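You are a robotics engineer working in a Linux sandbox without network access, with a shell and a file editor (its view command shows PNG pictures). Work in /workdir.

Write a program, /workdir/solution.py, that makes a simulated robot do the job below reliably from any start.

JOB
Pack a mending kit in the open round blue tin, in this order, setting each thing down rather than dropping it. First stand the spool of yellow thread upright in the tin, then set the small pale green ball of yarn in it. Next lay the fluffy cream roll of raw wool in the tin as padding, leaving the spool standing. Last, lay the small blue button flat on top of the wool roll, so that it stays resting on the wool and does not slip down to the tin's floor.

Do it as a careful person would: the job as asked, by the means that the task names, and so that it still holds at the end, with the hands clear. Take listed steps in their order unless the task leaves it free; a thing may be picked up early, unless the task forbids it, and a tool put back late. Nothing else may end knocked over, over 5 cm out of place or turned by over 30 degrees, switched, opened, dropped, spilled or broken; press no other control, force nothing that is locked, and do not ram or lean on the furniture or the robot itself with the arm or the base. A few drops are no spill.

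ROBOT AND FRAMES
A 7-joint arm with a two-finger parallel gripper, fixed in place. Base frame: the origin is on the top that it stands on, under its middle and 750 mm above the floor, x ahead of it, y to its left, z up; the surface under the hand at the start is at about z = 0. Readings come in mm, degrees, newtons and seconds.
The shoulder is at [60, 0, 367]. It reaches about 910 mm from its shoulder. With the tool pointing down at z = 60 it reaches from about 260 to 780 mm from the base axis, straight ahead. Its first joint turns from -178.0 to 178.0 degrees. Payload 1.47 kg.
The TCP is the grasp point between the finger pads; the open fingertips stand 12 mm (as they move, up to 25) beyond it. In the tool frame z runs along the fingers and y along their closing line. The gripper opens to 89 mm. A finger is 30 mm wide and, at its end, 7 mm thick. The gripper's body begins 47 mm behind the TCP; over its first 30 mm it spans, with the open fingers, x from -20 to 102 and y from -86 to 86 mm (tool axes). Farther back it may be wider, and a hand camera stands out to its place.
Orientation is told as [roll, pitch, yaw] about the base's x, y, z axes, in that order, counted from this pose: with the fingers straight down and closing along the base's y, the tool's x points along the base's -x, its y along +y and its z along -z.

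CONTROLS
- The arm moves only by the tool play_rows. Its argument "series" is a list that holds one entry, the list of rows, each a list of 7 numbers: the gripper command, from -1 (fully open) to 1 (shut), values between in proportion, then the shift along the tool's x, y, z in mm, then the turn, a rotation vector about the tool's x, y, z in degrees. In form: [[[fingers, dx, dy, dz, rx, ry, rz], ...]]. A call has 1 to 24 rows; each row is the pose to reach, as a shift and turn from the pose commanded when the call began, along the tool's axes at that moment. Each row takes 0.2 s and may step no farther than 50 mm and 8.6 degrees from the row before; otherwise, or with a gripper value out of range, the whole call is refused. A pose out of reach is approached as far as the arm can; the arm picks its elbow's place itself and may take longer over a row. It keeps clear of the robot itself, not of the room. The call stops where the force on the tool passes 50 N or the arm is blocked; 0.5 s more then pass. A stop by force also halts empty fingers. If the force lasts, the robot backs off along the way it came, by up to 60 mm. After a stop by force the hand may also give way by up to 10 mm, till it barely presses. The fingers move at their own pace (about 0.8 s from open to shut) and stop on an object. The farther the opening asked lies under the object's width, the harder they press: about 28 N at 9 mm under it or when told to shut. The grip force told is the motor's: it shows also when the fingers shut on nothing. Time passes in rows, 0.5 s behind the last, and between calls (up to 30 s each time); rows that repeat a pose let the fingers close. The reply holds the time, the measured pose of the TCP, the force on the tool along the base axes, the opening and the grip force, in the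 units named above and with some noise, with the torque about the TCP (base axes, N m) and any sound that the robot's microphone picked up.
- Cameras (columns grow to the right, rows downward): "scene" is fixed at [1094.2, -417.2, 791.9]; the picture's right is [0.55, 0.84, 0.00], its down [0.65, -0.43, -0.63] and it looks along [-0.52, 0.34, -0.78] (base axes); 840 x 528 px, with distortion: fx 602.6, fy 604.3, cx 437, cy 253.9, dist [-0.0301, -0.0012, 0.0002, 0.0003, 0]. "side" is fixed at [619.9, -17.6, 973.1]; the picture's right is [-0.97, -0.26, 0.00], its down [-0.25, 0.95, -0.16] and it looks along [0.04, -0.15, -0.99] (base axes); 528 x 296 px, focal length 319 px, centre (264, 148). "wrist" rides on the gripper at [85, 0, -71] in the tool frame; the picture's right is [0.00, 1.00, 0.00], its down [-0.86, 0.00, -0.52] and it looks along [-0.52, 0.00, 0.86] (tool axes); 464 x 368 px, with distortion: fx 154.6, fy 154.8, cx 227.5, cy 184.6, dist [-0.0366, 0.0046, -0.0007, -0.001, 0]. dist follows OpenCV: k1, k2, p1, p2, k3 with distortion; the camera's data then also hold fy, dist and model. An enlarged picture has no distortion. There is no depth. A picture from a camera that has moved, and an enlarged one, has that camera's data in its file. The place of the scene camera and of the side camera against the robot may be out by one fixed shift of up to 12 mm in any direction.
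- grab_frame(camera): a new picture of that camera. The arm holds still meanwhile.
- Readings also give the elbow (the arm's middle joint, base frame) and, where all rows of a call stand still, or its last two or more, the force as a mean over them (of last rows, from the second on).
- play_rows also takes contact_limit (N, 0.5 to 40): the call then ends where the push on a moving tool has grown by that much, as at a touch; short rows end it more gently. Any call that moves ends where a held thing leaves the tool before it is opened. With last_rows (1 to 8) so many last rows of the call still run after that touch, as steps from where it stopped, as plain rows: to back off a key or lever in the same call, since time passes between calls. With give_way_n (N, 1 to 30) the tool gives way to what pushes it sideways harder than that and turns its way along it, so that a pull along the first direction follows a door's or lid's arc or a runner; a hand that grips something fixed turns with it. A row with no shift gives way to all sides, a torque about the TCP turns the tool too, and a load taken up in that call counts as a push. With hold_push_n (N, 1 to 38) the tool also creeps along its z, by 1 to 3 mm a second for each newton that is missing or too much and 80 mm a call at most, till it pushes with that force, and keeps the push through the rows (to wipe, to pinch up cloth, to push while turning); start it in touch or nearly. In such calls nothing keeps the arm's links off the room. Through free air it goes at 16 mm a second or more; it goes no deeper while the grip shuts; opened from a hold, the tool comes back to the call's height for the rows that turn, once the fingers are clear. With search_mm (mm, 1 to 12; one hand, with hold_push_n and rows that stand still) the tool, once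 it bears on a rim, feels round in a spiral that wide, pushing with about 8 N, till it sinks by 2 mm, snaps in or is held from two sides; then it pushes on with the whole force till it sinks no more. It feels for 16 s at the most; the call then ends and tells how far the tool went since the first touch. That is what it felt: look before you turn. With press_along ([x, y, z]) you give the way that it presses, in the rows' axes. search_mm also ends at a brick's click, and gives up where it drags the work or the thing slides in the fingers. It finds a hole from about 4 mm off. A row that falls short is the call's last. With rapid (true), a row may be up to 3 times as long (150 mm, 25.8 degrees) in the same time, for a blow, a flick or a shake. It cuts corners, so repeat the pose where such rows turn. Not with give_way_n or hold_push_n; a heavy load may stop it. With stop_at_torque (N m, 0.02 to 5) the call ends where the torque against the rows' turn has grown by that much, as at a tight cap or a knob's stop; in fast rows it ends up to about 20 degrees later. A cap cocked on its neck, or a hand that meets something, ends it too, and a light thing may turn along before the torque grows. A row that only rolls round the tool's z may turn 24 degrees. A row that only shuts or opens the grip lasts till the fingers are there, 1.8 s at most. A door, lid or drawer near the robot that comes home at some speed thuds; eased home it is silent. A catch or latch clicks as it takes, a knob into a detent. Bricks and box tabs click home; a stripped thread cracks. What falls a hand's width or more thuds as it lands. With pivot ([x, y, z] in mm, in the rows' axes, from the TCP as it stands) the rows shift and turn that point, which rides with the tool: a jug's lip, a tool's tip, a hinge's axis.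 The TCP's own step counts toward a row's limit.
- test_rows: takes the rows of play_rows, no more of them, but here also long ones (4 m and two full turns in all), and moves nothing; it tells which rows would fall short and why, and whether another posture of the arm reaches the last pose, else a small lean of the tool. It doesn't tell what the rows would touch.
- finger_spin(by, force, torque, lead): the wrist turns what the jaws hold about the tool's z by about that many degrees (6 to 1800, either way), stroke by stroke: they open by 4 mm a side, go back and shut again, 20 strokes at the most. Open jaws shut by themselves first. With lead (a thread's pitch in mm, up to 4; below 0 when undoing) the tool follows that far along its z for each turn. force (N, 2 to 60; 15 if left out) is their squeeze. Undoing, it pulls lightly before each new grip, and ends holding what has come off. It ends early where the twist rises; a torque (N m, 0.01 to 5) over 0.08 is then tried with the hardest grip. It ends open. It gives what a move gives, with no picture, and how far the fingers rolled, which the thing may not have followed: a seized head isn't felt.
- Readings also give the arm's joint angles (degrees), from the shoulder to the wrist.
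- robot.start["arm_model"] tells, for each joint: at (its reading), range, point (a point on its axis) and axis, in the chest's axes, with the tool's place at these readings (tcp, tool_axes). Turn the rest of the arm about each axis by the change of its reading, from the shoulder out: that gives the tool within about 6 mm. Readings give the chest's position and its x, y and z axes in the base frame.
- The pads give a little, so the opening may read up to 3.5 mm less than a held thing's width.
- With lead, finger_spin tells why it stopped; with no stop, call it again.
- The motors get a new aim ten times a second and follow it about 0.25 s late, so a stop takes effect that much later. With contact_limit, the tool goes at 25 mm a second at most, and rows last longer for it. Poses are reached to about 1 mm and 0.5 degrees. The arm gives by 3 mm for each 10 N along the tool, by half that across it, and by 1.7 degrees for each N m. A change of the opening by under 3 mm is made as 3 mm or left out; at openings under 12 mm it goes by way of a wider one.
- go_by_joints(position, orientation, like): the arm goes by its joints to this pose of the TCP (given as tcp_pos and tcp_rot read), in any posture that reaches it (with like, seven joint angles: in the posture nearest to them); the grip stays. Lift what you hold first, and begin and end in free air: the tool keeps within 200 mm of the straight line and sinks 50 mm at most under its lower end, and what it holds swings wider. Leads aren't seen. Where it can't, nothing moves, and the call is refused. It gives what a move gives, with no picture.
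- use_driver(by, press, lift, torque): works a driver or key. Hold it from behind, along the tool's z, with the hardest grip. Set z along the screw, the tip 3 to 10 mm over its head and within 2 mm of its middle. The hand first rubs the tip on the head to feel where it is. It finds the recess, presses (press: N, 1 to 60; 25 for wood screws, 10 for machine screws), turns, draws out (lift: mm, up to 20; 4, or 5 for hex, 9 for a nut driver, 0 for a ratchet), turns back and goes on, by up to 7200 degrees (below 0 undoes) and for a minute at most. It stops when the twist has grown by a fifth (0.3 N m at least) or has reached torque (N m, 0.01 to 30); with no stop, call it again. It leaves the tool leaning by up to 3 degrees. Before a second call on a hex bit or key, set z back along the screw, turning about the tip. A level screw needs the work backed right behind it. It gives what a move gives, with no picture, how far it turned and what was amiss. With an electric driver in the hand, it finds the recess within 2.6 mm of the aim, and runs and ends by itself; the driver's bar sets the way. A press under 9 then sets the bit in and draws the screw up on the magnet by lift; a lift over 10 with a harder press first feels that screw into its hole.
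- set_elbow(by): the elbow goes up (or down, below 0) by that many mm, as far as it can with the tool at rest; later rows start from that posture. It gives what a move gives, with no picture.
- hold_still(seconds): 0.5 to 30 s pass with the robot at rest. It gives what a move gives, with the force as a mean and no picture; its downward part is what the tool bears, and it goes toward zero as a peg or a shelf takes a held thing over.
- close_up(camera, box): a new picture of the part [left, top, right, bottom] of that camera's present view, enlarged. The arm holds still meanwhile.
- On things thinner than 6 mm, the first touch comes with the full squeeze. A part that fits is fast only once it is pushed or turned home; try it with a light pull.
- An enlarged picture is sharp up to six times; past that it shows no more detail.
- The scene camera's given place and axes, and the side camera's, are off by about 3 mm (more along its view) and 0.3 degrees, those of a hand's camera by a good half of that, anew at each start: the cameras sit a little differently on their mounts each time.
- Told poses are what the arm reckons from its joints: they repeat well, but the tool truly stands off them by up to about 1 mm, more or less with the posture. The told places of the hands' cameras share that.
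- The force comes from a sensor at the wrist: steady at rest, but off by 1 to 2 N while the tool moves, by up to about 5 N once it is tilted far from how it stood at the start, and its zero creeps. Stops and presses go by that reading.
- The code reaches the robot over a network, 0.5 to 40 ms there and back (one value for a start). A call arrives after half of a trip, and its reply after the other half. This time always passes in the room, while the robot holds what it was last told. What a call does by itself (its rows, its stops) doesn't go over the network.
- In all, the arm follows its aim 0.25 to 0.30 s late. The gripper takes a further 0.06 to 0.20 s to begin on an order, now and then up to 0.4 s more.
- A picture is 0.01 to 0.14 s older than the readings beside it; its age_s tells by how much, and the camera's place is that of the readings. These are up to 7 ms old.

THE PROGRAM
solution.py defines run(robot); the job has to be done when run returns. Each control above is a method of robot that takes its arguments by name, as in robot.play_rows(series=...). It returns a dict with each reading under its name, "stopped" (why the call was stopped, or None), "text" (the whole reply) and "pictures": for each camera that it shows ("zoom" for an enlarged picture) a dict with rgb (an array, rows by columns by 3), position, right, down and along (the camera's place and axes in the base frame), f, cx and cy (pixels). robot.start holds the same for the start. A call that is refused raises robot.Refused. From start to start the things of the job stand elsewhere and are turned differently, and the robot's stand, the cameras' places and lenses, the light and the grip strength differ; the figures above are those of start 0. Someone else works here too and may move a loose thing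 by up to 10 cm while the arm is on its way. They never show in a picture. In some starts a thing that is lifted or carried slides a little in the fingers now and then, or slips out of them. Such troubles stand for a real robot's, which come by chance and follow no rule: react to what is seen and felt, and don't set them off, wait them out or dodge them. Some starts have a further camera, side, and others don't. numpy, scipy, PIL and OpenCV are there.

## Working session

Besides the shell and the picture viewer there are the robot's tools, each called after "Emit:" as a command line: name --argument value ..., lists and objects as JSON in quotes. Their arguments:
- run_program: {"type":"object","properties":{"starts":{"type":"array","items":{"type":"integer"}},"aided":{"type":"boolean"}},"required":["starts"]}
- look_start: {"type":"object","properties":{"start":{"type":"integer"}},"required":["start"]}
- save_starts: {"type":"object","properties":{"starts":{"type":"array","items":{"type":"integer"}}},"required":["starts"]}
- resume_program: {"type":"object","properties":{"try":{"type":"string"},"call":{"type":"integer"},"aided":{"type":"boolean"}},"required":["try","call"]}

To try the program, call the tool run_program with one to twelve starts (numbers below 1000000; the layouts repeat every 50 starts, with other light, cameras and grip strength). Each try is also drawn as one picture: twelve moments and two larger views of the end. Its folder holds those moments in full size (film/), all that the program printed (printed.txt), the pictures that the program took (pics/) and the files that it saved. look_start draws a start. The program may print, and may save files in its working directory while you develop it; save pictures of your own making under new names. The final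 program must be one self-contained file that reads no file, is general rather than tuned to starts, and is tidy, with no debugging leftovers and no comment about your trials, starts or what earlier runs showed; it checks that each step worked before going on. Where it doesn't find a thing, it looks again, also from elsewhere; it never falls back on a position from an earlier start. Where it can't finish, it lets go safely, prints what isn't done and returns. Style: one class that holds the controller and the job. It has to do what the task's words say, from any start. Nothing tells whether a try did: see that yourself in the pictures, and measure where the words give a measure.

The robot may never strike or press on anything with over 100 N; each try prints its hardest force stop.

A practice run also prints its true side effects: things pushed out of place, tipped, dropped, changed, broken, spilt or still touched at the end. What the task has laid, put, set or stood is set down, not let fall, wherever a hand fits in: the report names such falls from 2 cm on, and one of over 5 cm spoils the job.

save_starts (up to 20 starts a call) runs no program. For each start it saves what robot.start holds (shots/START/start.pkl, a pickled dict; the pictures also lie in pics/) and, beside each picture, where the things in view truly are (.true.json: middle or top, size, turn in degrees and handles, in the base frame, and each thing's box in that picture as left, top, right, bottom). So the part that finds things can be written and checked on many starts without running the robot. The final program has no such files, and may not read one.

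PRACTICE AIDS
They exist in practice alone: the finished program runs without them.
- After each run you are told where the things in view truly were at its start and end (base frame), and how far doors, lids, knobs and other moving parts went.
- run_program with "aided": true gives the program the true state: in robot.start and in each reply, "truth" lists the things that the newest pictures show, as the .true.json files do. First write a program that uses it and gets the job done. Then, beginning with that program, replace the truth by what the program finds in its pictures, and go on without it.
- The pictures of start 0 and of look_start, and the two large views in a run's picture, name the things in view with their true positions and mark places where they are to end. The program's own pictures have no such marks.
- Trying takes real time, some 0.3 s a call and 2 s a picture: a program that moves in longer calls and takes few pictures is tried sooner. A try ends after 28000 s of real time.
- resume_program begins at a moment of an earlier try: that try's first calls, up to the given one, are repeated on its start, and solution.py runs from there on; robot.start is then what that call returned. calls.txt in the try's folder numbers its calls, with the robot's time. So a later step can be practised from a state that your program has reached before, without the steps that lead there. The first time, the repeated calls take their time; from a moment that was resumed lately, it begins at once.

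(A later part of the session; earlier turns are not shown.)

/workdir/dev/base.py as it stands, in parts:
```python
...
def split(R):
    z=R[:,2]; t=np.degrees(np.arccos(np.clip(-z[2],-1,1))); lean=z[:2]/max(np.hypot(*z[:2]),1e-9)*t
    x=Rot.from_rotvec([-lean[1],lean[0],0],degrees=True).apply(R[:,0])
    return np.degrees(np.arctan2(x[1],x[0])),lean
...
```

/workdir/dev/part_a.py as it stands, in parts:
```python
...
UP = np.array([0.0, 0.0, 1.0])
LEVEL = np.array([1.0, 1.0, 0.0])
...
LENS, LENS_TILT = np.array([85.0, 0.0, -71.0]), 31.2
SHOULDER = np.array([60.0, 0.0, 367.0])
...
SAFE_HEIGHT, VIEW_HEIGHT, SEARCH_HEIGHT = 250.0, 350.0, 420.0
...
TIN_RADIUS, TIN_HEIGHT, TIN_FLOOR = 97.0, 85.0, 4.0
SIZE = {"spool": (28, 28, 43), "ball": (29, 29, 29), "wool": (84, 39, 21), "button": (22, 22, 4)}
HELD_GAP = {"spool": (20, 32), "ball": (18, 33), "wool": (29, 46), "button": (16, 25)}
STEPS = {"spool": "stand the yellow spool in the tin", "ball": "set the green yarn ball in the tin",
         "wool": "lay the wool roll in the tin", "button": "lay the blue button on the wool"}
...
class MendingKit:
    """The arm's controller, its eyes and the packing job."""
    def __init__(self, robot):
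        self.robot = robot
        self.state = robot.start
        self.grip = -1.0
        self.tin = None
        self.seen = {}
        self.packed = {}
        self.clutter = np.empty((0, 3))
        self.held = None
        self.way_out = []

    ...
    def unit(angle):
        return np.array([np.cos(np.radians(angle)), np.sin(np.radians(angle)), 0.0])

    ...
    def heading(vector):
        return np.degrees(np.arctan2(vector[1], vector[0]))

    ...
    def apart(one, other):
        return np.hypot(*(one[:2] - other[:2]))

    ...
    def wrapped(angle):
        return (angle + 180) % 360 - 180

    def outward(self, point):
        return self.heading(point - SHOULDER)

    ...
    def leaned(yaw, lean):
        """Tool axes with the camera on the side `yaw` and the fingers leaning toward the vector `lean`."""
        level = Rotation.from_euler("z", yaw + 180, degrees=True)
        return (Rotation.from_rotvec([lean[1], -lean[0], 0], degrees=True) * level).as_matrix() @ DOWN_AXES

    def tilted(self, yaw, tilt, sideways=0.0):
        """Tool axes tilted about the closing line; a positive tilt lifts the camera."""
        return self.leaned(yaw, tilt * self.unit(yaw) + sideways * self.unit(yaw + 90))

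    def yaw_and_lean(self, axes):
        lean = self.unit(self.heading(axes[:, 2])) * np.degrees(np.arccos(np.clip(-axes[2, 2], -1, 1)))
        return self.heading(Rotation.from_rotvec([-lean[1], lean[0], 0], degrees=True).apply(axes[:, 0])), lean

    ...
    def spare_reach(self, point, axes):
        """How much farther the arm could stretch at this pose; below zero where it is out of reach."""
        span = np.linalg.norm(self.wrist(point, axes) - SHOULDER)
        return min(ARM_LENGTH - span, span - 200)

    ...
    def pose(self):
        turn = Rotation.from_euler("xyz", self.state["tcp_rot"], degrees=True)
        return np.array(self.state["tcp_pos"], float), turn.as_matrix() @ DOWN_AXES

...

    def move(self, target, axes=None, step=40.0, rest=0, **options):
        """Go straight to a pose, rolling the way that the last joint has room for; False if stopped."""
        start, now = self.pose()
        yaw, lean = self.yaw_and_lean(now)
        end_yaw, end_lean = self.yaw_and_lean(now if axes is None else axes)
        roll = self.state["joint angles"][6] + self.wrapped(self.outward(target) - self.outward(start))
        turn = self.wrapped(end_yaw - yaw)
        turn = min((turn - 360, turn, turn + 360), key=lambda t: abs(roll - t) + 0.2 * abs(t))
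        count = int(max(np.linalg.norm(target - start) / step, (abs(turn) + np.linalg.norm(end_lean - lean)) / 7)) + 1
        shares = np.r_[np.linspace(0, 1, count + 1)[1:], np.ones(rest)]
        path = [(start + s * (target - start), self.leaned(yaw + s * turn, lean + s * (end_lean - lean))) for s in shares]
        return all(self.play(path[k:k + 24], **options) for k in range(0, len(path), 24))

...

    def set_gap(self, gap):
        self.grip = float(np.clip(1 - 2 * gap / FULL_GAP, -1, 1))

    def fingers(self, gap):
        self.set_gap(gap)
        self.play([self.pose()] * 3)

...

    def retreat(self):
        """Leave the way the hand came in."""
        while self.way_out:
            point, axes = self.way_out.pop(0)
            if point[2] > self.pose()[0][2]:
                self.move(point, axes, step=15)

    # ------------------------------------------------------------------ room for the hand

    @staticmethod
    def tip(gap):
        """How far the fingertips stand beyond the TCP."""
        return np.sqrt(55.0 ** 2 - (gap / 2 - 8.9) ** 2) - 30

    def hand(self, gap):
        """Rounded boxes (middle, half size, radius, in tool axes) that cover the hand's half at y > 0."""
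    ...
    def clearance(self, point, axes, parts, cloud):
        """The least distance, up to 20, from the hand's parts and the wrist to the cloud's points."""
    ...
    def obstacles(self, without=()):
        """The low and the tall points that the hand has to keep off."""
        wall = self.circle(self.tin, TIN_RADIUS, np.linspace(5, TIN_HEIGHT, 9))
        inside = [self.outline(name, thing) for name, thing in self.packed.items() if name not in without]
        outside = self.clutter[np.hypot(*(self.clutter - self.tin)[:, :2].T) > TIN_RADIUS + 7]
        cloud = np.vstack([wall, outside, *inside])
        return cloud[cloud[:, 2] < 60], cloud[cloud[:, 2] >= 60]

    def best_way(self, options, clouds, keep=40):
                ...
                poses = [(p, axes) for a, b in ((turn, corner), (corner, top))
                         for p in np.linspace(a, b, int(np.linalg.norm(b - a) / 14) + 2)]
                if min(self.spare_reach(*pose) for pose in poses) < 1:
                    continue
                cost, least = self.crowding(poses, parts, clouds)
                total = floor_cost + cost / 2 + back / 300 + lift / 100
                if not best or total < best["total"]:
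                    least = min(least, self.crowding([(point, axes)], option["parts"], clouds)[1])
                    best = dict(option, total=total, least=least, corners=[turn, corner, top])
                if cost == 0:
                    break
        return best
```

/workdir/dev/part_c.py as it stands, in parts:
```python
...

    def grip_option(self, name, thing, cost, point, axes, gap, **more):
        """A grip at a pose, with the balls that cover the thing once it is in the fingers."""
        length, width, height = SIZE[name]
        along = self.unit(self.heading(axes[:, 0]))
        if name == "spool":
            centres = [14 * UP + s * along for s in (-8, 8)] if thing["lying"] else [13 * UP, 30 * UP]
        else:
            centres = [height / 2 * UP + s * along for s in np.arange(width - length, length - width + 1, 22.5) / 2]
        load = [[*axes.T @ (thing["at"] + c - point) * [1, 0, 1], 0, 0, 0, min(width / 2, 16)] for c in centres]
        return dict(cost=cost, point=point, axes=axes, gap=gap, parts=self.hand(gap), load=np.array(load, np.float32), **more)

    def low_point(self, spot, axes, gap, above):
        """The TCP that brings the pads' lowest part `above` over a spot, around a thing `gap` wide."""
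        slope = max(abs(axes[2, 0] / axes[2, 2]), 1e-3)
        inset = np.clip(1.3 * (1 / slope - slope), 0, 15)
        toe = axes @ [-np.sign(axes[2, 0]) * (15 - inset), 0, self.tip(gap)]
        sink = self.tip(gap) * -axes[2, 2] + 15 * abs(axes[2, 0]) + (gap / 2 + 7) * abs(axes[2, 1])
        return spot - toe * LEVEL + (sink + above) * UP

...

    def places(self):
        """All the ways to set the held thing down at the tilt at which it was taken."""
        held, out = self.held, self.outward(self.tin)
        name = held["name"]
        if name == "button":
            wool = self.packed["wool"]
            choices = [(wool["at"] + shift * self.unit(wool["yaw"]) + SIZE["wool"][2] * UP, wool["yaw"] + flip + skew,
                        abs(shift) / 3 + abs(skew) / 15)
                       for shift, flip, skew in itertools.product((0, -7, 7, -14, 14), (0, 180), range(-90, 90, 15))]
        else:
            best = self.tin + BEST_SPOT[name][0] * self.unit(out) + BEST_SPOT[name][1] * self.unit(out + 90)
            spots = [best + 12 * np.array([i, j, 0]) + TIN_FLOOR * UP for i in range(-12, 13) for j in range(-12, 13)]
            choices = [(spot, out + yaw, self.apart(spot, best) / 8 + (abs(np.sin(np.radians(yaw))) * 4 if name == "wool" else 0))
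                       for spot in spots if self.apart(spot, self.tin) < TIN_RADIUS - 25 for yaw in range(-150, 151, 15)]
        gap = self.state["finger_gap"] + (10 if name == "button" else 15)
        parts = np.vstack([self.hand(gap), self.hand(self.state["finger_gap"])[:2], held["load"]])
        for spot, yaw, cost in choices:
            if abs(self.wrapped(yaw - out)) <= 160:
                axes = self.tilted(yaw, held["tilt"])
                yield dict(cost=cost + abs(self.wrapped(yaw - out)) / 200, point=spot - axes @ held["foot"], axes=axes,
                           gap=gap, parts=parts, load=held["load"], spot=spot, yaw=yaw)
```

```bash
cd /workdir; python3 - <<'E'
a=open('dev/part_a.py').read()
i=a.index('    def move(self'); j=a.index('    def set_gap')
a=a[:i]+'''    def route(self, begin, end, step):
        """Poses on a straight line, rolling the way that the last joint has room for."""
        (start, now), (target, axes) = begin, end
        (yaw, lean), (end_yaw, end_lean) = self.yaw_and_lean(now), self.yaw_and_lean(axes)
        roll = self.state["joint angles"][6] + self.wrapped(self.outward(target) - self.outward(start))
        turn = self.wrapped(end_yaw - yaw)
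        turn = min((turn - 360, turn, turn + 360), key=lambda t: abs(roll - t) + 0.2 * abs(t))
        count = int(max(np.linalg.norm(target - start) / step, (abs(turn) + np.linalg.norm(end_lean - lean)) / 7)) + 1
        return [(start + s * (target - start), self.leaned(yaw + s * turn, lean + s * (end_lean - lean)))
                for s in np.linspace(0, 1, count + 1)[1:]]

    def move(self, target, axes=None, step=40.0, rest=0, **options):
        """Go straight to a pose and stay for `rest` rows; False if stopped."""
        path = self.route(self.pose(), (target, self.pose()[1] if axes is None else axes), step)
        path += path[-1:] * rest
        return all(self.play(path[k:k + 24], **options) for k in range(0, len(path), 24))

    @staticmethod
    def on_way(way, height):
        """The point of a way in at some height."""
        return np.array([np.interp(height, way["corners"][:, 2], values) for values in way["corners"].T])

    def follow(self, height, step=20.0, rest=0, **options):
        """Go up or down the present way in to some height; False if stopped."""
        now = self.pose()[0][2]
        low, high = sorted((now, height))
        corners = [c for c in self.way["corners"] if low + 2 < c[2] < high - 2][::1 if height > now else -1]
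        return (all(self.move(corner, self.way["axes"], step, **options) for corner in corners)
                and self.move(self.on_way(self.way, height), self.way["axes"], step, rest, **options))

    def rise(self):
        """Bring the hand above everything on the table, leaving the way it came in."""
        if self.way:
            self.follow(SAFE_HEIGHT)
            self.way = None
        point = self.pose()[0]
        if point[2] < SAFE_HEIGHT - 15:
            self.move(point * LEVEL + SAFE_HEIGHT * UP)

'''+a[j:]
i=a.index('    def retreat'); j=a.index('    # ------------------------------------------------------------------ room')
a=a[:i]+a[j:]
a=a.replace('self.way_out = []','self.way = None')
a=a.replace('corners=[turn, corner, top])','corners=np.array([point, turn, corner, top]))')
open('dev/part_a.py','w').write(a)

c=open('dev/part_c.py').read()
i=c.index('    def low_point'); j=c.index('    def places')
c=c[:i]+'''    def pinch_point(self, spot, axes, gap, above, bite):
        """The TCP at which the pads stop `above` a spot and are centred on it `bite` higher up."""
        sign = 1 if axes[2, 0] >= 0 else -1
        slope = max(abs(axes[2, 0] / axes[2, 2]), 1e-3)
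        inset = (min(bite / slope, 30 * np.hypot(1, slope) - bite * slope) - bite * slope) / 2
        corner = axes @ [-15 * sign, 0, self.tip(gap)]
        return spot - corner - sign * inset * self.unit(self.heading(axes[:, 0])) + above * UP

    def grips(self, name, thing):
        """All the ways to take a thing, each with a cost that grows with how awkward it is."""
        at, out = thing["at"], self.outward(thing["at"])
        if name == "wool":
            for flip, skew, tilt, sideways, shift, room in itertools.product(
                    (0, 180), (0, -10, 10, -20, 20, -30, 30), (0, 8, 16, 24, 30, 36, 42), (0, -8, 8), (0, -14, 14), (20, 12)):
                yaw = thing["yaw"] + flip + skew
                gap = 39 / np.cos(np.radians(skew)) + 32 * np.tan(np.radians(abs(skew))) + room
                axes = self.tilted(yaw, tilt, sideways)
                point = self.pinch_point(at + shift * self.unit(thing["yaw"]), axes, 39, 2 + abs(sideways) / 2, 9)
                cost = (skew / 14) ** 2 + abs(sideways) / 2 + abs(shift) / 9 + (20 - room) / 5
                if abs(self.wrapped(yaw - out)) <= 160:
                    yield self.grip_option(name, thing, cost, point, axes, gap, yaw, tilt)
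            return
        for yaw, tilt in itertools.product(out + np.arange(-160, 161, 8), (-12, -6, 0, 6, 12, 18, 24, 28, 32, 36, 39, 42, 45, 48)):
            axes = self.tilted(yaw, tilt)
            if name == "button":
                choices = [((34 - gap) ** 2 / 12, self.pinch_point(at, axes, 22, 0.5, 2.6), gap) for gap in (34, 30, 27)]
            elif name == "ball":
                choices = [((46 - gap) / 4, self.pinch_point(at, axes, 25, 3, 11), gap) for gap in (46, 39)]
            else:
                choices = [(cost + (44 - gap) / 4, at + 41 * UP - axes @ [x * np.clip(tilt / 30, -1, 1), 0, z], gap)
                           for cost, x, z in ((0, 4, 4), (1, 7, 11), (3, 9, 17)) for gap in (44, 38)]
            for cost, point, gap in choices:
                yield self.grip_option(name, thing, cost, point, axes, gap, yaw, tilt)

'''+c[j:]
c=c.replace('def grip_option(self, name, thing, cost, point, axes, gap, **more):','def grip_option(self, name, thing, cost, point, axes, gap, yaw, tilt):')
c=c.replace("along = self.unit(self.heading(axes[:, 0]))\n        if name","along = self.unit(yaw)\n        if name")
c=c.replace('''        return dict(cost=cost, point=point, axes=axes, gap=gap, parts=self.hand(gap), load=np.array(load, np.float32), **more)''',
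'''        cost += (tilt / 22) ** 2 + abs(self.wrapped(yaw - self.outward(point))) / 200
        return dict(name=name, cost=cost, point=point, axes=axes, gap=gap, tilt=tilt, parts=self.hand(gap),
                    load=np.array(load, np.float32), foot=self.tilted(yaw, tilt).T @ (thing["at"] - point) * [1, 0, 1])''')
open('dev/part_c.py','w').write(c)
E
cat > dev/part_b.py <<'E'

    # ------------------------------------------------------------------ pictures and stereo

    @staticmethod
    def plane_map(picture, height):
        """The homography from (x, y) at some height to a picture's pixels."""
        lens = np.array([[picture["f"], 0, picture["cx"]], [0, picture.get("fy", picture["f"]), picture["cy"]], [0, 0, 1]])
        camera = lens @ np.array([picture["right"], picture["down"], picture["along"]])
        return np.column_stack([camera[:, :2], camera @ (height * UP - picture["position"])])

    def photo(self, box):
        return self.robot.close_up(camera="wrist", box=[int(side) for side in box])["pictures"]["zoom"]

    def wide_photo(self):
        """The part of the hand camera's view that the hand leaves free."""
        return self.photo((98, 0, 365, 215))

    def photo_of(self, point, radius):
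        """A close-up that shows at least `radius` around a point."""
        camera = self.robot.start["pictures"]["wrist"]
        tcp, axes = self.pose()
        x, y, z = axes.T @ (point - tcp) - LENS
        sine, cosine = np.sin(np.radians(LENS_TILT)), np.cos(np.radians(LENS_TILT))
        scale = camera["f"] / (z * cosine - x * sine)
        size = np.array(camera["rgb"].shape[1::-1])
        half = np.minimum(max(radius * scale, 31) * size / size[1], size / 2)
        middle = np.clip([camera["cx"] + y * scale, camera["cy"] - (x * cosine + z * sine) * scale], half, size - half)
        return self.photo(np.r_[middle - half, middle + half])

    def look_down(self, lens, yaw):
        """Bring the hand camera to a place, looking straight down, or as near to it as the arm reaches."""
        axes = self.tilted(yaw, LENS_TILT)
        point = lens - axes @ LENS
        while self.spare_reach(point, axes) < 15:
            point = point + 10 * self.unit(self.outward(point)) * (1 if self.apart(point, SHOULDER) < 550 else -1)
        self.rise()
        if not self.move(point, axes, rest=3):
            raise RuntimeError("the arm was stopped on its way to a viewpoint")

    def heights(self, first, second, top):
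        """The height of each pixel of the first picture, from a second one taken a step aside."""
        rows, columns = first["rgb"].shape[:2]
        warp = self.plane_map(second, 0) @ np.linalg.inv(self.plane_map(first, 0))
        other = cv2.warpPerspective(second["rgb"], warp, (columns, rows), flags=cv2.INTER_CUBIC | cv2.WARP_INVERSE_MAP)
        base = np.array([first["right"], first["down"]]) @ (second["position"] - first["position"])
        quarters = round(self.heading(base) / 90)
        depth, scale = first["position"][2], first["f"] * np.linalg.norm(base)
        span = int((scale / (depth - top) - scale / depth + 6) / 16 + 1) * 16
        pair = [cv2.copyMakeBorder(np.uint8(255 * (np.rot90(rgb, quarters) / 255) ** 0.6), 0, 0, span, 8, cv2.BORDER_CONSTANT)
                for rgb in (first["rgb"], other)]
        matcher = cv2.StereoSGBM_create(-6, span, 3, P1=108, P2=864, disp12MaxDiff=1, preFilterCap=31, uniquenessRatio=8,
                                        speckleWindowSize=60, speckleRange=1, mode=cv2.STEREO_SGBM_MODE_HH)
        shift = np.rot90(matcher.compute(*pair)[:, span:-8], -quarters) / 16.0
        return np.where(shift >= -6, depth - scale / (shift + scale / depth), np.nan)

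    def cloud(self, pictures, top, cell):
        """Points above the table on which two stereo pairs agree, one to a cell."""
        first = pictures[0]
        one, other = (self.heights(first, picture, top) for picture in pictures[1:])
        height = (one + other) / 2
        solid = np.uint8((np.abs(one - other) < 10) & (np.minimum(one, other) > 5))
        rows, columns = np.nonzero(cv2.morphologyEx(solid, cv2.MORPH_OPEN, np.ones((4, 4))))
        rays = (np.outer(columns - first["cx"], first["right"]) + np.outer(rows - first["cy"], first["down"])
                + first["f"] * first["along"])
        points = first["position"] + rays * ((height[rows, columns] - first["position"][2]) / rays[:, 2])[:, None]
        below = np.minimum(points[:, 2] / 3, 11)[:, None] * UP
        points = np.vstack([points, points - below, points - 2 * below])
        _, index, counts = np.unique(points // [cell, cell, 2 * cell], axis=0, return_inverse=True, return_counts=True)
        return (np.column_stack([np.bincount(index.ravel(), values) for values in points.T]) / counts[:, None])[counts > 4]

    def map_clutter(self, name, thing, wide, close):
        """Measure what stands around a thing from two more views, a step to the side and a step ahead."""
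        point, axes = self.pose()
        wides, closes = [wide], [close]
        for aside in (close["right"], close["down"]):
            self.move(point + 32 * aside * LEVEL, axes, rest=3)
            wides.append(self.wide_photo())
            closes.append(self.photo_of(thing["at"], 85))
        far, near = self.cloud(wides, 235, 6), self.cloud(closes, 100, 3)
        far_off, near_off = (np.hypot(*(points - thing["at"])[:, :2].T) for points in (far, near))
        points = np.vstack([far[((far_off > 60) | (far[:, 2] > 60)) & (far_off < 330)], near[(near_off <= 62) & (near[:, 2] <= 62)]])
        length, width, height = SIZE[name]
        if thing["lying"]:
            length, height = height, length
        along, across = (np.abs((points - thing["at"]) @ self.unit(thing["yaw"] + turn)) for turn in (0, 90))
        own = np.hypot(np.maximum(along - (length - width) / 2, 0), across) < width / 2 + (10 if name == "wool" else 6)
        self.clutter = points[~own | (points[:, 2] > height + 25)]
E
cat > dev/part_d.py <<'E'

    # ------------------------------------------------------------------ the job

    def find_tin(self):
        """Find the tin in the fixed cameras, or else by looking around, and measure it from above."""
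        guesses = [self.spot_tin(picture, None) for camera, picture in self.robot.start["pictures"].items() if camera == "scene"]
        self.rise()
        for guess in guesses:
            if guess is not None:
                out = self.outward(guess)
                self.look_down(guess - 150 * self.unit(out) + SEARCH_HEIGHT * UP, out)
                picture = self.wide_photo()
                self.tin = self.spot_tin(picture, guess)
                if self.tin is not None:
                    self.note(picture)
                    return
        raise RuntimeError("the tin was not found")

    def note(self, picture):
        """Remember where a wide picture shows the things that are still to be packed."""
        for name in STEPS:
            thing = None if name in self.packed else self.spot(name, picture, self.tin, 480)
            if thing:
                self.seen[name] = thing["at"]

    def sees_past_tin(self, lens, point):
        """Whether the tin's wall leaves the sight of a point on the table, or on the tin's floor, free."""
        sight = np.linspace(point, point + (lens - point) * TIN_HEIGHT / lens[2], 10)
        return np.abs(np.hypot(*(sight - self.tin)[:, :2].T) - TIN_RADIUS).min() > 16

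    def study(self, name, guess, views):
        """Look closely at where a thing should be; if it is near there, map what stands around it."""
        out = self.outward(guess)
        lenses = [guess * LEVEL - back * self.unit(out) + side * self.unit(out + 90) + VIEW_HEIGHT * UP
                  for back, side in ((110, 0), (70, 70), (70, -70), (40, 0), (0, 0), (0, 50), (0, -50), (-20, 0))]
        for lens in sorted(lenses, key=lambda lens: not self.sees_past_tin(lens, guess))[:views]:
            self.look_down(lens, out)
            wide = self.wide_photo()
            self.follow_tin(wide)
            rough = self.spot(name, wide, guess, 130)
            if rough and self.apart(rough["at"], guess) > 40:
                return self.study(name, rough["at"], views - 1)
            if rough:
                close = self.photo_of(rough["at"], 85)
                thing = self.spot(name, close, rough["at"], 15)
                if thing:
                    self.seen[name] = thing["at"]
                    self.map_clutter(name, thing, wide, close)
                    return thing
        return None

    def find(self, name):
        """Find a thing where it was last seen, or else by looking all around the tin."""
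        thing = self.study(name, self.seen.pop(name), 2) if name in self.seen else None
        out = self.outward(self.tin)
        for ahead, side in ((-150, 0), (40, -60), (-100, -220), (-60, 200), (60, -240), (100, 120), (-280, -120), (-280, 150)):
            if thing:
                return thing
            lens = self.tin + ahead * self.unit(out) + side * self.unit(out + 90) + SEARCH_HEIGHT * UP
            self.look_down(lens, self.outward(lens))
            picture = self.wide_photo()
            self.follow_tin(picture)
            self.note(picture)
            thing = self.study(name, self.seen.pop(name), 2) if name in self.seen else None
        return thing

    def follow_tin(self, picture):
        """Keep up with the tin, and with what is in it, if a picture shows that it has been moved."""
        tin = self.spot_tin(picture, self.tin)
        if tin is None or self.apart(tin, self.tin) < 4:
            return False
        for thing in self.packed.values():
            thing["at"] = thing["at"] + tin - self.tin
        self.tin = tin
        return True

    def holding(self):
        low, high = HELD_GAP[self.held["name"]]
        return low < self.state["finger_gap"] < high

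    def pick(self, name):
        """Take a thing and lift it a little; False if it was not there or did not stay in the fingers."""
        thing = self.find(name)
        if not thing:
            raise RuntimeError(f"the {name} was not found")
        way = self.best_way(self.grips(name, thing), self.obstacles())
        if not way or way["least"] < -4:
            return False
        self.set_gap(way["gap"])
        self.move(way["corners"][-1], way["axes"])
        self.way = way
        if not self.follow(way["point"][2] + 50, rest=3):
            return False
        again = self.spot(name, self.photo_of(thing["at"], 60), thing["at"], 15)
        if not again or self.apart(again["at"], thing["at"]) > 6:
            return False
        way["corners"] += again["at"] - thing["at"]
        point = way["corners"][0]
        if not self.follow(point[2] + 5, step=3, rest=1, contact_limit=4.0):
            return False
        if name == "button":
            touch = self.touch_down(point - 0.5 * UP, way["axes"], 4)
            if touch is None or touch > point[2] + 2.5:
                return False
            point = point * LEVEL + (touch + 0.7) * UP
        if not self.move(point, way["axes"], step=1.5, rest=2, contact_limit=4.0):
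            return False
        self.fingers(0)
        self.held = way
        if self.holding():
            self.follow(point[2] + 12, step=4)
        return self.holding()

    def carry(self, way):
        """Carry the held thing over to a way into the tin, as low as there is room; False if it is lost."""
        parts = np.vstack([self.hand(self.state["finger_gap"]), way["load"]])
        cloud = np.vstack(self.obstacles())
        height = way["point"][2] + 125
        while height < SAFE_HEIGHT:
            route = self.route((self.on_way(self.way, height), self.way["axes"]), (self.on_way(way, height), way["axes"]), 15)
            if all(self.clearance(*pose, parts, cloud) > 15 and self.spare_reach(*pose) > 3 for pose in route):
                break
            height += 25
        height = min(height, SAFE_HEIGHT)
        if not self.follow(height):
            return False
        self.way = None
        if not self.move(self.on_way(way, height), way["axes"], step=25, rest=3):
            return False
        self.way = way
        return self.holding()

    def put(self):
        """Set the held thing down in the tin by touch and let go; False if it was lost on the way."""
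        name = self.held["name"]
        for _ in range(4):
            way = self.best_way(self.places(), self.obstacles(without=["wool"] if name == "button" else []), keep=15)
            if not way or way["least"] < 0:
                raise RuntimeError(f"there is no room for the {name} in the tin")
            if not self.carry(way):
                return False
            if not self.follow_tin(self.photo((0, 0, 464, 368))) and not (name == "button" and self.follow_wool()):
                break
        point = way["point"]
        if not self.follow(point[2] + 40) or not self.follow(point[2] + 14, step=3, contact_limit=3.0):
            return False
        if self.touch_down(point, way["axes"], 10) is None or not self.holding():
            return False
        foot = self.pose()[0] + way["axes"] @ self.held["foot"]
        self.packed[name] = dict(at=foot * LEVEL + way["spot"][2] * UP, yaw=way["yaw"], lying=False)
        self.held = None
        self.fingers(way["gap"])
        self.follow(point[2] + 30, step=5)
        return True

    def follow_wool(self):
        """Keep up with the wool in the tin if it has been moved."""
        known = self.packed["wool"]
        wool = self.spot("wool", self.photo_of(known["at"], 80), known["at"], 70)
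        if not wool or self.apart(wool["at"], known["at"]) < 6:
            return False
        self.packed["wool"] = wool
        return True

    def inspect(self):
        """Look into the tin and strike off whatever is not as it should be."""
        out = self.outward(self.tin)
        self.look_down(self.tin - 130 * self.unit(out) + VIEW_HEIGHT * UP, out)
        self.follow_tin(self.wide_photo())
        picture = self.photo_of(self.tin + 20 * UP, 105)
        for name, known in list(self.packed.items()):
            thing = self.spot(name, picture, known["at"], 20)
            if not thing:
                del self.packed[name]
                self.seen[name] = known["at"]

    def let_go(self):
        """Open the fingers where they are empty."""
        if self.held:
            self.seen[self.held["name"]] = self.pose()[0] * LEVEL
            self.fingers(self.held["gap"])
            self.held = None

    def run(self):
        try:
            self.find_tin()
            for _ in range(10):
                name = next((name for name in STEPS if name not in self.packed), None)
                if name is None:
                    break
                if self.pick(name) and self.put():
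                    self.inspect()
                self.let_go()
        except (RuntimeError, self.robot.Refused) as trouble:
            print("Stopped:", trouble)
        self.rise()
        for name, step in STEPS.items():
            if name not in self.packed:
                print("Not done:", step)


def run(robot):
    MendingKit(robot).run()
E
cat > dev/dbg.py <<'E'


import pickle, time
NAMES={'spool':'thread spool','ball':'small green yarn ball','wool':'roll of raw wool','button':'button','tin':'bobbin tin'}
class Debug(MendingKit):
    USE_TRUTH=USE_TRUTH_FLAG
    def __init__(s,robot):
        super().__init__(robot); s.pics=[]; s.true={}; s.log=[]; s.calls=[]; s.learn(robot.start); s.stage=''
    def learn(s,o):
        for k,n in NAMES.items():
            c=[t for t in o.get('truth',[]) if t['name']==n]
            if k=='spool' and k in s.true:
                if not hasattr(s,'others'): pass
                tin=s.tin0; a=np.radians(tin['yaw']); R=np.array([[np.cos(a),np.sin(a)],[-np.sin(a),np.cos(a)]])
                c=[t for t in c if min(np.hypot(*(R@(np.array(t['centre'][:2])-tin['centre'][:2])-q)) for q in ((170,5),(170,105)))>3 or t['centre'][2]>24]
            if c: s.true[k]=c[0]
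        if not hasattr(s,'tin0') and 'tin' in s.true: s.tin0=s.true['tin']
    def say(s,*a):
        s.log.append(' '.join(str(np.round(x,1) if isinstance(x,(np.ndarray,float)) else x) for x in (s.state['time_s'],)+a))
    def play(s,path,**k):
        ok=super().play(path,**k); s.learn(s.state)
        if not ok: s.say('STOP',s.state['tcp_pos'],s.state['force'],s.state['stopped'][:70])
        elif 'out of reach' in s.state['text']: s.say('SHORT',[l for l in s.state['text'].split('\n') if 'out of reach' in l][0][-110:])
        return ok
    def photo(s,box):
        o=s.robot.close_up(camera='wrist',box=[int(b) for b in box]); s.learn(o); p=o['pictures']['zoom']
        import sys; f=sys._getframe(1); st=[]
        while f and len(st)<4: st.append(f.f_code.co_name); f=f.f_back
        p.update(truth=dict(s.true),stage=st,tcp=s.pose(),gap=s.state['finger_gap'],idx=len(s.pics),held=s.held and s.held['name'],item=s.stage,time=s.state['time_s']); s.pics.append(p); return p
    def as_thing(s,name):
        t=s.true.get(name)
        if not t: return None
        c=np.array(t['centre'],float); lying=name=='spool' and t['tilt']>45
        z=c[2]-(14 if lying else SIZE[name][2]/2); z=0 if z<2 else 4 if z<8 else 25
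        return dict(at=c*LEVEL+z*UP,yaw=t.get('yaw',0),lying=lying)
    def spot(s,name,picture,near,reach,**k):
        t=s.as_thing(name)
        r=(t if t and s.apart(t['at'],near)<reach else None) if s.USE_TRUTH else super().spot(name,picture,near,reach,**k)
        s.calls.append((name,picture.get('idx'),np.array(near),reach,k,r and dict(r),None if s.tin is None else s.tin.copy()))
        if not s.USE_TRUTH: s.say('  spot',name,'pic',picture.get('idx'),reach,*([r['at'],round(r['yaw']),'lying'*r['lying'],round(r.get('score',0),2)] if r else [None]),*(['err',(r['at']-t['at'])[:2]] if r and t else ['true',t['at']] if t else []))
        return r
    def spot_tin(s,picture,near):
        t=s.true.get('tin'); t=None if not t else np.array(t['centre'])*LEVEL
        r=t if s.USE_TRUTH else super().spot_tin(picture,near)
        s.calls.append(('tin',picture.get('idx'),near,0,{},r,None))
        if not s.USE_TRUTH and (r is None or s.tin is None or s.apart(r,s.tin)>2.5): s.say('  tin pic',picture.get('idx'),r,t)
        return r
    def best_way(s,options,clouds,**k):
        t=time.process_time(); w=super().best_way(options,clouds,**k)
        if w:
            y,l=s.yaw_and_lean(w['axes'])
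            s.say('way',s.stage,'yaw-out %.0f lean %.0f gap %.0f cost %.1f total %.1f least %.1f spare %.0f'%(s.wrapped(y-s.outward(w['point'])),np.linalg.norm(l),w['gap'],w['cost'],w['total'],w['least'],s.spare_reach(w['point'],w['axes'])),w['point'],'lift %.0f back %.0f'%(w['corners'][1][2]-w['point'][2],np.linalg.norm(w['corners'][2]-w['corners'][1])),'cpu %.1f'%(time.process_time()-t),[len(c) for c in clouds])
        else: s.say('NO WAY')
        return w
    def pick(s,name):
        s.stage=name; r=super().pick(name); s.say('PICK',name,r,'gap',s.state['finger_gap'],s.brief(name)); return r
    def brief(s,name):
        t=s.true.get(name); return (t['centre'],t.get('yaw'),t.get('tilt')) if t else ''
    def put(s):
        r=super().put(); s.say('PUT',s.stage,r,s.packed.get(s.stage,{}).get('at'),s.brief(s.stage)); return r
    def touch_down(s,point,*a,**k):
        r=super().touch_down(point,*a,**k); s.say('touch',None if r is None else r-point[2]); return r
    def inspect(s):
        r=super().inspect(); s.say('INSPECT',list(s.packed)); return r
def run(robot):
    d=Debug(robot)
    try: d.run()
    finally:
        open('log.txt','w').write('\n'.join(d.log)+'\n'); pickle.dump(dict(pics=d.pics,calls=d.calls,start=robot.start),open('rec.pkl','wb'))
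E
cat > dev/build.sh <<'E'
#!/bin/bash
# usage: build.sh truth|debug|final
cd /workdir
cat dev/part_a.py dev/part_b.py dev/part_v.py dev/part_c.py dev/part_d.py > dev/kit.py
cp dev/kit.py solution.py
case $1 in truth) sed s/USE_TRUTH_FLAG/True/ dev/dbg.py >> solution.py;; debug) sed s/USE_TRUTH_FLAG/False/ dev/dbg.py >> solution.py;; esac
python3 -m py_compile solution.py
E
chmod +x dev/build.sh; touch dev/part_v.py; dev/build.sh truth
```

```text
(no output)
```

Emit:
run_program --starts '[0,36]' --aided true

```text
start 0: the program ran to its end; ended at 262 s after 217 calls; force stops 0; side effects: none; picture: runs/010_start0/film.png
truly, at the start (base frame, mm): thread spool middle [876.0, -224.0, 22.0], turned -80.0 degrees; bobbin tin middle [672.0, -63.0, 43.0], turned -45.0 degrees; small green yarn ball middle [722.0, 196.0, 14.0]; roll of raw wool middle [741.0, -359.0, 11.0], turned -116.0 degrees; button middle [825.0, -149.0, 2.0], turned -158.0 degrees; sanding block middle [502.0, -92.0, 15.0], turned -41.0 degrees; warp thread middle [426.0, 175.0, 23.0]; warp thread middle [424.0, 179.0, 23.0]; warp thread middle [421.0, 184.0, 23.0]; warp thread middle [418.0, 189.0, 23.0]; warp thread middle [415.0, 194.0, 23.0]; warp thread middle [413.0, 198.0, 23.0]; warp thread middle [410.0, 203.0, 23.0]; warp thread middle [407.0, 207.0, 23.0]; warp thread middle [404.0, 212.0, 23.0]; warp thread middle [401.0, 216.0, 23.0]
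truly, at the end (base frame, mm): thread spool middle [876.0, -281.0, 22.0], turned -76.0 degrees; bobbin tin middle [672.0, -63.0, 43.0], turned -45.0 degrees; small green yarn ball middle [722.0, 196.0, 14.0]; roll of raw wool middle [741.0, -359.0, 11.0], turned -116.0 degrees; button middle [825.0, -149.0, 2.0], turned -158.0 degrees; drum carder crank middle [971.0, -348.0, 106.0], turned to 0.0 degrees (shut 0.0, open 360.0); licker-in roller middle [894.0, -418.0, 79.0], turned to 0.0 degrees (shut 0.0, open 360.0); thread spool middle [796.0, -180.0, 22.0], turned -45.0 degrees; thread spool middle [866.0, -109.0, 22.0], turned 35.0 degrees; waxing sponge middle [608.0, -197.0, 14.0]; grey and orange skein middle [907.0, 11.0, 17.0]; thick straw skein middle [832.0, 63.0, 27.0]; wide shed stick middle [481.0, -205.0, 4.0], turned -45.0 degrees; sanding block middle [502.0, -92.0, 15.0], turned -41.0 degrees; blue needle dish middle [1146.0, -169.0, 13.0], turned -45.0 degrees; small red skein middle [815.0, 90.0, 8.0]
truly, parts that move: drum carder crank turns from 0 (shut) to 360 (open) degrees: 0 at the start, 0 to 0 on the way, 0 at the end; licker-in roller turns from 0 (shut) to 360 (open) degrees: 0 at the start, 0 to 0 on the way, 0 at the end
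Not done: stand the yellow spool in the tin
Not done: set the green yarn ball in the tin
Not done: lay the wool roll in the tin
Not done: lay the blue button on the wool

start 36: the program ran to its end; ended at 419 s after 259 calls; force stops 0; side effects: button was dropped, not set down; picture: runs/010_start36/film.png
truly, at the start (base frame, mm): thread spool middle [678.0, 460.0, 22.0], turned 7.0 degrees; bobbin tin middle [420.0, 430.0, 43.0], turned 0.0 degrees; small green yarn ball middle [272.0, 649.0, 14.0]; roll of raw wool middle [678.0, 393.0, 11.0], turned 30.0 degrees; button middle [413.0, 288.0, 2.0], turned -167.0 degrees; waxing sponge middle [470.0, 290.0, 14.0]; wide shed stick middle [385.0, 195.0, 4.0], turned 0.0 degrees; sanding block middle [320.0, 290.0, 15.0], turned 4.0 degrees; thread spool middle [590.0, 435.0, 22.0], turned 0.0 degrees; thread spool middle [590.0, 535.0, 22.0], turned 80.0 degrees; licker-in roller middle [828.0, 336.0, 79.0], turned to 0.0 degrees (shut 0.0, open 360.0); drum carder crank middle [833.0, 440.0, 106.0], turned to 0.0 degrees (shut 0.0, open 360.0); white skein middle [318.0, 597.0, 19.0]; thick straw skein middle [444.0, 633.0, 27.0]
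truly, at the end (base frame, mm): thread spool middle [372.0, 475.0, 26.0], turned 166.0 degrees; bobbin tin middle [420.0, 430.0, 43.0], turned 0.0 degrees; small green yarn ball middle [463.0, 394.0, 18.0]; roll of raw wool middle [447.0, 464.0, 15.0], turned 65.0 degrees; button middle [403.0, 292.0, 11.0], turned -94.0 degrees; waxing sponge middle [471.0, 290.0, 14.0]; sanding block middle [320.0, 290.0, 15.0], turned 4.0 degrees; wide shed stick middle [385.0, 195.0, 4.0], turned 0.0 degrees; thread spool middle [590.0, 435.0, 22.0], turned 0.0 degrees; thread spool middle [590.0, 535.0, 22.0], turned 80.0 degrees; white skein middle [318.0, 597.0, 19.0]; warp thread middle [78.0, 425.0, 23.0]; thick straw skein middle [444.0, 633.0, 27.0]; warp thread middle [73.0, 426.0, 23.0]; warp thread middle [67.0, 428.0, 23.0]; small red skein middle [413.0, 639.0, 8.0]
truly, parts that move: licker-in roller turns from 0 (shut) to 360 (open) degrees: 0 at the start, -0.4 to 0 on the way, -0.4 at the end; drum carder crank turns from 0 (shut) to 360 (open) degrees: 0 at the start, -1.4 to 0 on the way, -1.4 at the end
Not done: lay the blue button on the wool
```

```bash
cd /workdir; for d in runs/010*; do echo $d; cat $d/log.txt | cut -c1-190; done
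```

```text
runs/010_start0
14.5 way spool yaw-out -25 lean 48 gap 44 cost 7.9 total 41.9 least -2.4 spare 9 [ 861.6 -212.2   45.7] lift 40 back 70 cpu 2.9 [3872, 2433]
24.1 PICK spool False gap 44.1 ([873.0, -282.0, 22.0], -76.0, 0)
34.6 way spool yaw-out 8 lean 48 gap 44 cost 7.8 total 22.4 least 5.1 spare 4 [ 854.7 -278.4   45.7] lift 40 back 70 cpu 1.7 [2628, 2760]
45.8 SHORT  far as the arm can: row 5 (row 5: joint 1 at its end (1 is at the shoulder); short by 3.0 mm and 0.0 degrees)
47.5 SHORT  far as the arm can: row 6 (row 6: joint 1 at its end (1 is at the shoulder); short by 3.0 mm and 0.0 degrees)
49.1 PICK spool False gap 0.0 ([876.0, -281.0, 22.0], -76.0, 0)
60.2 way spool yaw-out 8 lean 48 gap 44 cost 7.8 total 29.2 least 3.6 spare 1 [ 857.7 -277.4   45.7] lift 40 back 70 cpu 2.1 [2628, 2572]
71.0 SHORT  far as the arm can: row 3 (row 3: joint 1 at its end (1 is at the shoulder); short by 4.0 mm and 0.0 degrees)
72.8 SHORT  far as the arm can: row 6 (row 6: joint 1 at its end (1 is at the shoulder); short by 3.0 mm and 0.0 degrees)
73.6 SHORT far as the arm can: row 1 (row 1: joint 1 at its end (1 is at the shoulder); short by 26.0 mm and 0.0 degrees)
75.3 PICK spool False gap 0.0 ([876.0, -281.0, 22.0], -76.0, 0)
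86.3 way spool yaw-out 8 lean 48 gap 44 cost 7.8 total 30.5 least 2.9 spare 1 [ 857.7 -277.4   45.7] lift 40 back 70 cpu 1.4 [2668, 2600]
96.7 SHORT  far as the arm can: row 3 (row 3: joint 1 at its end (1 is at the shoulder); short by 4.0 mm and 0.0 degrees)
98.5 SHORT  far as the arm can: row 6 (row 6: joint 1 at its end (1 is at the shoulder); short by 4.0 mm and 0.0 degrees)
99.3 SHORT far as the arm can: row 1 (row 1: joint 1 at its end (1 is at the shoulder); short by 28.0 mm and 0.0 degrees)
101.0 PICK spool False gap 0.0 ([876.0, -281.0, 22.0], -76.0, 0)
111.8 way spool yaw-out 8 lean 48 gap 44 cost 7.8 total 30.0 least 2.9 spare 1 [ 857.7 -277.4   45.7] lift 40 back 70 cpu 1.1 [2765, 2689]
121.4 SHORT  far as the arm can: row 2 (row 2: joint 1 at its end (1 is at the shoulder); short by 4.0 mm and 0.0 degrees)
123.2 SHORT  far as the arm can: row 6 (row 6: joint 1 at its end (1 is at the shoulder); short by 3.0 mm and 0.0 degrees)
124.0 SHORT far as the arm can: row 1 (row 1: joint 1 at its end (1 is at the shoulder); short by 29.0 mm and 0.0 degrees)
125.8 PICK spool False gap 0.0 ([876.0, -281.0, 22.0], -76.0, 0)
137.0 way spool yaw-out 8 lean 48 gap 44 cost 7.8 total 33.4 least 2.2 spare 1 [ 857.7 -277.4   45.7] lift 40 back 70 cpu 1.5 [2824, 2624]
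146.8 SHORT  far as the arm can: row 1 (row 1: joint 1 at its end (1 is at the shoulder); short by 3.0 mm and 0.0 degrees)
148.7 SHORT  far as the arm can: row 7 (row 7: joint 1 at its end (1 is at the shoulder); short by 4.0 mm and 0.0 degrees)
149.5 SHORT far as the arm can: row 1 (row 1: joint 1 at its end (1 is at the shoulder); short by 28.0 mm and 0.0 degrees)
151.3 PICK spool False gap 0.0 ([876.0, -281.0, 22.0], -76.0, 0)
162.0 way spool yaw-out 8 lean 48 gap 44 cost 7.8 total 31.7 least 2.5 spare 1 [ 857.7 -277.4   45.7] lift 40 back 70 cpu 1.4 [2511, 2548]
172.3 SHORT  far as the arm can: row 3 (row 3: joint 1 at its end (1 is at the shoulder); short by 4.0 mm and 0.0 degrees)
174.1 SHORT  far as the arm can: row 6 (row 6: joint 1 at its end (1 is at the shoulder); short by 4.0 mm and 0.0 degrees)
174.9 SHORT far as the arm can: row 1 (row 1: joint 1 at its end (1 is at the shoulder); short by 28.0 mm and 0.0 degrees)
176.7 PICK spool False gap 0.0 ([876.0, -281.0, 22.0], -76.0, 0)
187.7 way spool yaw-out 8 lean 48 gap 44 cost 7.8 total 32.4 least 2.3 spare 1 [ 857.7 -277.4   45.7] lift 40 back 70 cpu 1.5 [2856, 2555]
197.9 SHORT  far as the arm can: row 2 (row 2: joint 1 at its end (1 is at the shoulder); short by 4.0 mm and 0.0 degrees)
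199.9 SHORT  far as the arm can: row 7 (row 7: joint 1 at its end (1 is at the shoulder); short by 4.0 mm and 0.0 degrees)
200.7 SHORT far as the arm can: row 1 (row 1: joint 1 at its end (1 is at the shoulder); short by 27.0 mm and 0.0 degrees)
202.4 PICK spool False gap 0.0 ([876.0, -281.0, 22.0], -76.0, 0)
213.5 way spool yaw-out 8 lean 48 gap 44 cost 7.8 total 31.3 least 2.7 spare 1 [ 857.7 -277.4   45.7] lift 40 back 70 cpu 1.5 [2441, 2517]
224.8 SHORT  far as the arm can: row 1 (row 1: joint 1 at its end (1 is at the shoulder); short by 3.0 mm and 0.0 degrees)
226.7 SHORT  far as the arm can: row 7 (row 7: joint 1 at its end (1 is at the shoulder); short by 4.0 mm and 0.0 degrees)
227.5 SHORT far as the arm can: row 1 (row 1: joint 1 at its end (1 is at the shoulder); short by 28.0 mm and 0.0 degrees)
229.2 PICK spool False gap 0.0 ([876.0, -281.0, 22.0], -76.0, 0)
240.8 way spool yaw-out 8 lean 48 gap 44 cost 7.8 total 31.9 least 2.4 spare 1 [ 857.7 -277.4   45.7] lift 40 back 70 cpu 1.2 [2813, 2637]
250.6 SHORT  far as the arm can: row 1 (row 1: joint 1 at its end (1 is at the shoulder); short by 3.0 mm and 0.0 degrees)
252.6 SHORT  far as the arm can: row 7 (row 7: joint 1 at its end (1 is at the shoulder); short by 4.0 mm and 0.0 degrees)
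254.1 SHORT far as the arm can: row 1 (row 1: joint 1 at its end (1 is at the shoulder); short by 28.0 mm and 0.0 degrees)
255.9 PICK spool False gap 0.0 ([876.0, -281.0, 22.0], -76.0, 0)
258.5 SHORT  far as the arm can: row 1 (row 1: joint 1 at its end (1 is at the shoulder); short by 4.0 mm and 0.0 degrees)
runs/010_start36
12.6 way spool yaw-out -57 lean 48 gap 44 cost 8.0 total 21.6 least 3.9 spare 21 [660.4 466.2  45.7] lift 40 back 35 cpu 5.3 [3035, 2119]
36.4 PICK spool True gap 27.5 ([676.0, 460.0, 33.0], 6.0, 0)
36.4 way spool yaw-out 85 lean 48 gap 42 cost 0.5 total 1.6 least 11.8 spare 122 [388.4 462.9  49.7] lift 12 back 0 cpu 2.5 [3035, 2119]
60.1 STOP [387.6, 463.3, 50.1] [-0.2, -0.1, 1.1] stopped in row 20: the force on the tool changed by as much as was ask
60.1 touch 0.4
64.9 PUT spool True [373.3 475.3   4. ] ([372.0, 475.0, 26.0], 166.0, 0)
73.5 INSPECT ['spool']
78.9 way ball yaw-out 56 lean 39 gap 46 cost 3.4 total 20.6 least -1.0 spare 93 [275.9 644.   31.8] lift 40 back 0 cpu 4.8 [7234, 528]
100.8 PICK ball True gap 24.1 ([271.0, 648.0, 25.0], None, None)
100.8 way ball yaw-out -85 lean 39 gap 39 cost 0.5 total 0.6 least 16.1 spare 136 [458.1 398.1  35.8] lift 12 back 0 cpu 0.7 [7234, 528]
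122.6 STOP [458.4, 398.0, 36.3] [0.1, 0.0, 1.4] stopped in row 22: the force on the tool changed by as much as was ask
122.6 touch 0.5
127.4 PUT ball True [463.3 393.9   4. ] ([463.0, 394.0, 18.0], None, None)
135.4 INSPECT ['spool', 'ball']
141.2 way wool yaw-out -23 lean 30 gap 73 cost 4.0 total 4.9 least 12.2 spare 78 [673.9 392.3  30.3] lift 12 back 70 cpu 2.3 [2389, 2447]
159.1 PICK wool True gap 44.9 ([680.0, 394.0, 23.0], 26.0, 6)
159.1 way wool yaw-out 0 lean 30 gap 60 cost 2.1 total 2.2 least 9.7 spare 210 [445.4 458.   34.3] lift 12 back 0 cpu 2.7 [2389, 2447]
175.7 STOP [444.6, 458.1, 34.4] [-0.2, 0.0, 0.3] stopped in row 20: the force on the tool changed by as much as was ask
175.7 touch 0.1
180.4 PUT wool True [447.3 461.3   4. ] ([447.0, 464.0, 15.0], 65.0, 0)
185.8 INSPECT ['spool', 'ball', 'wool']
190.6 way button yaw-out 88 lean 18 gap 30 cost 2.4 total 11.7 least 2.1 spare 196 [411.2 290.4  28.9] lift 40 back 35 cpu 7.7 [4068, 530]
214.1 STOP [411.0, 290.2, 28.4] [0.0, 0.3, 0.6] stopped in row 10: the force on the tool changed by as much as was ask
214.1 touch 0.0
217.0 PICK button False gap 0.0 ([413.0, 292.0, 2.0], -174.0, 0)
230.8 way button yaw-out 56 lean 18 gap 30 cost 2.3 total 10.7 least 2.1 spare 159 [407.7 293.   28.9] lift 40 back 0 cpu 7.4 [4182, 526]
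252.6 STOP [407.7, 292.5, 28.4] [0.4, 0.5, -0.1] stopped in row 10: the force on the tool changed by as much as was ask
252.6 touch 0.0
256.2 STOP [407.3, 292.5, 36.8] [0.4, 0.0, -0.2] stopped in row 3: the held thing left the tool; the commanded pose is 
256.2 PICK button False gap 0.0 ([413.0, 291.0, 2.0], -172.0, 0)
268.8 way button yaw-out 104 lean 32 gap 30 cost 4.0 total 8.9 least 4.1 spare 202 [414.4 289.9  29.6] lift 40 back 35 cpu 9.4 [3937, 527]
294.6 STOP [414.2, 290.2, 29.2] [0.2, 0.4, 0.9] stopped in row 9: the force on the tool changed by as much as was aske
294.6 touch 0.1
298.4 PICK button True gap 21.1 ([412.0, 292.0, 13.0], -165.0, 0)
298.4 way button yaw-out 0 lean 32 gap 31 cost 0.0 total 0.1 least 20.0 spare 218 [446.2 460.   54.6] lift 12 back 0 cpu 0.1 [3181, 527]
304.3 STOP [435.6, 344.7, 179.2] [0.2, 0.4, -0.1] stopped in row 8: the held thing left the tool; the commanded pose is 
304.3 PUT button False None ([398.0, 248.0, 12.0], 86.0, 92)
315.3 way button yaw-out 8 lean 18 gap 34 cost 0.7 total 1.8 least 7.1 spare 122 [405.  294.2  53.9] lift 12 back 35 cpu 4.1 [3944, 537]
332.7 touch None
332.7 PICK button False gap 34.0 ([403.0, 292.0, 11.0], -94.0, 90)
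342.4 way button yaw-out 0 lean 18 gap 34 cost 0.7 total 1.9 least 7.6 spare 121 [405.3 293.9  53.9] lift 12 back 35 cpu 4.9 [4505, 529]
360.3 touch None
360.3 PICK button False gap 34.0 ([403.0, 292.0, 11.0], -94.0, 90)
369.5 way button yaw-out 0 lean 18 gap 34 cost 0.7 total 1.9 least 7.6 spare 121 [405.3 293.9  53.9] lift 12 back 35 cpu 4.4 [4153, 534]
386.7 touch None
386.7 PICK button False gap 34.0 ([403.0, 292.0, 11.0], -94.0, 90)
395.9 way button yaw-out 0 lean 18 gap 34 cost 0.7 total 1.9 least 7.6 spare 121 [405.3 293.9  53.9] lift 12 back 35 cpu 4.8 [4203, 528]
413.4 touch None
413.4 PICK button False gap 34.0 ([403.0, 292.0, 11.0], -94.0, 90)
```

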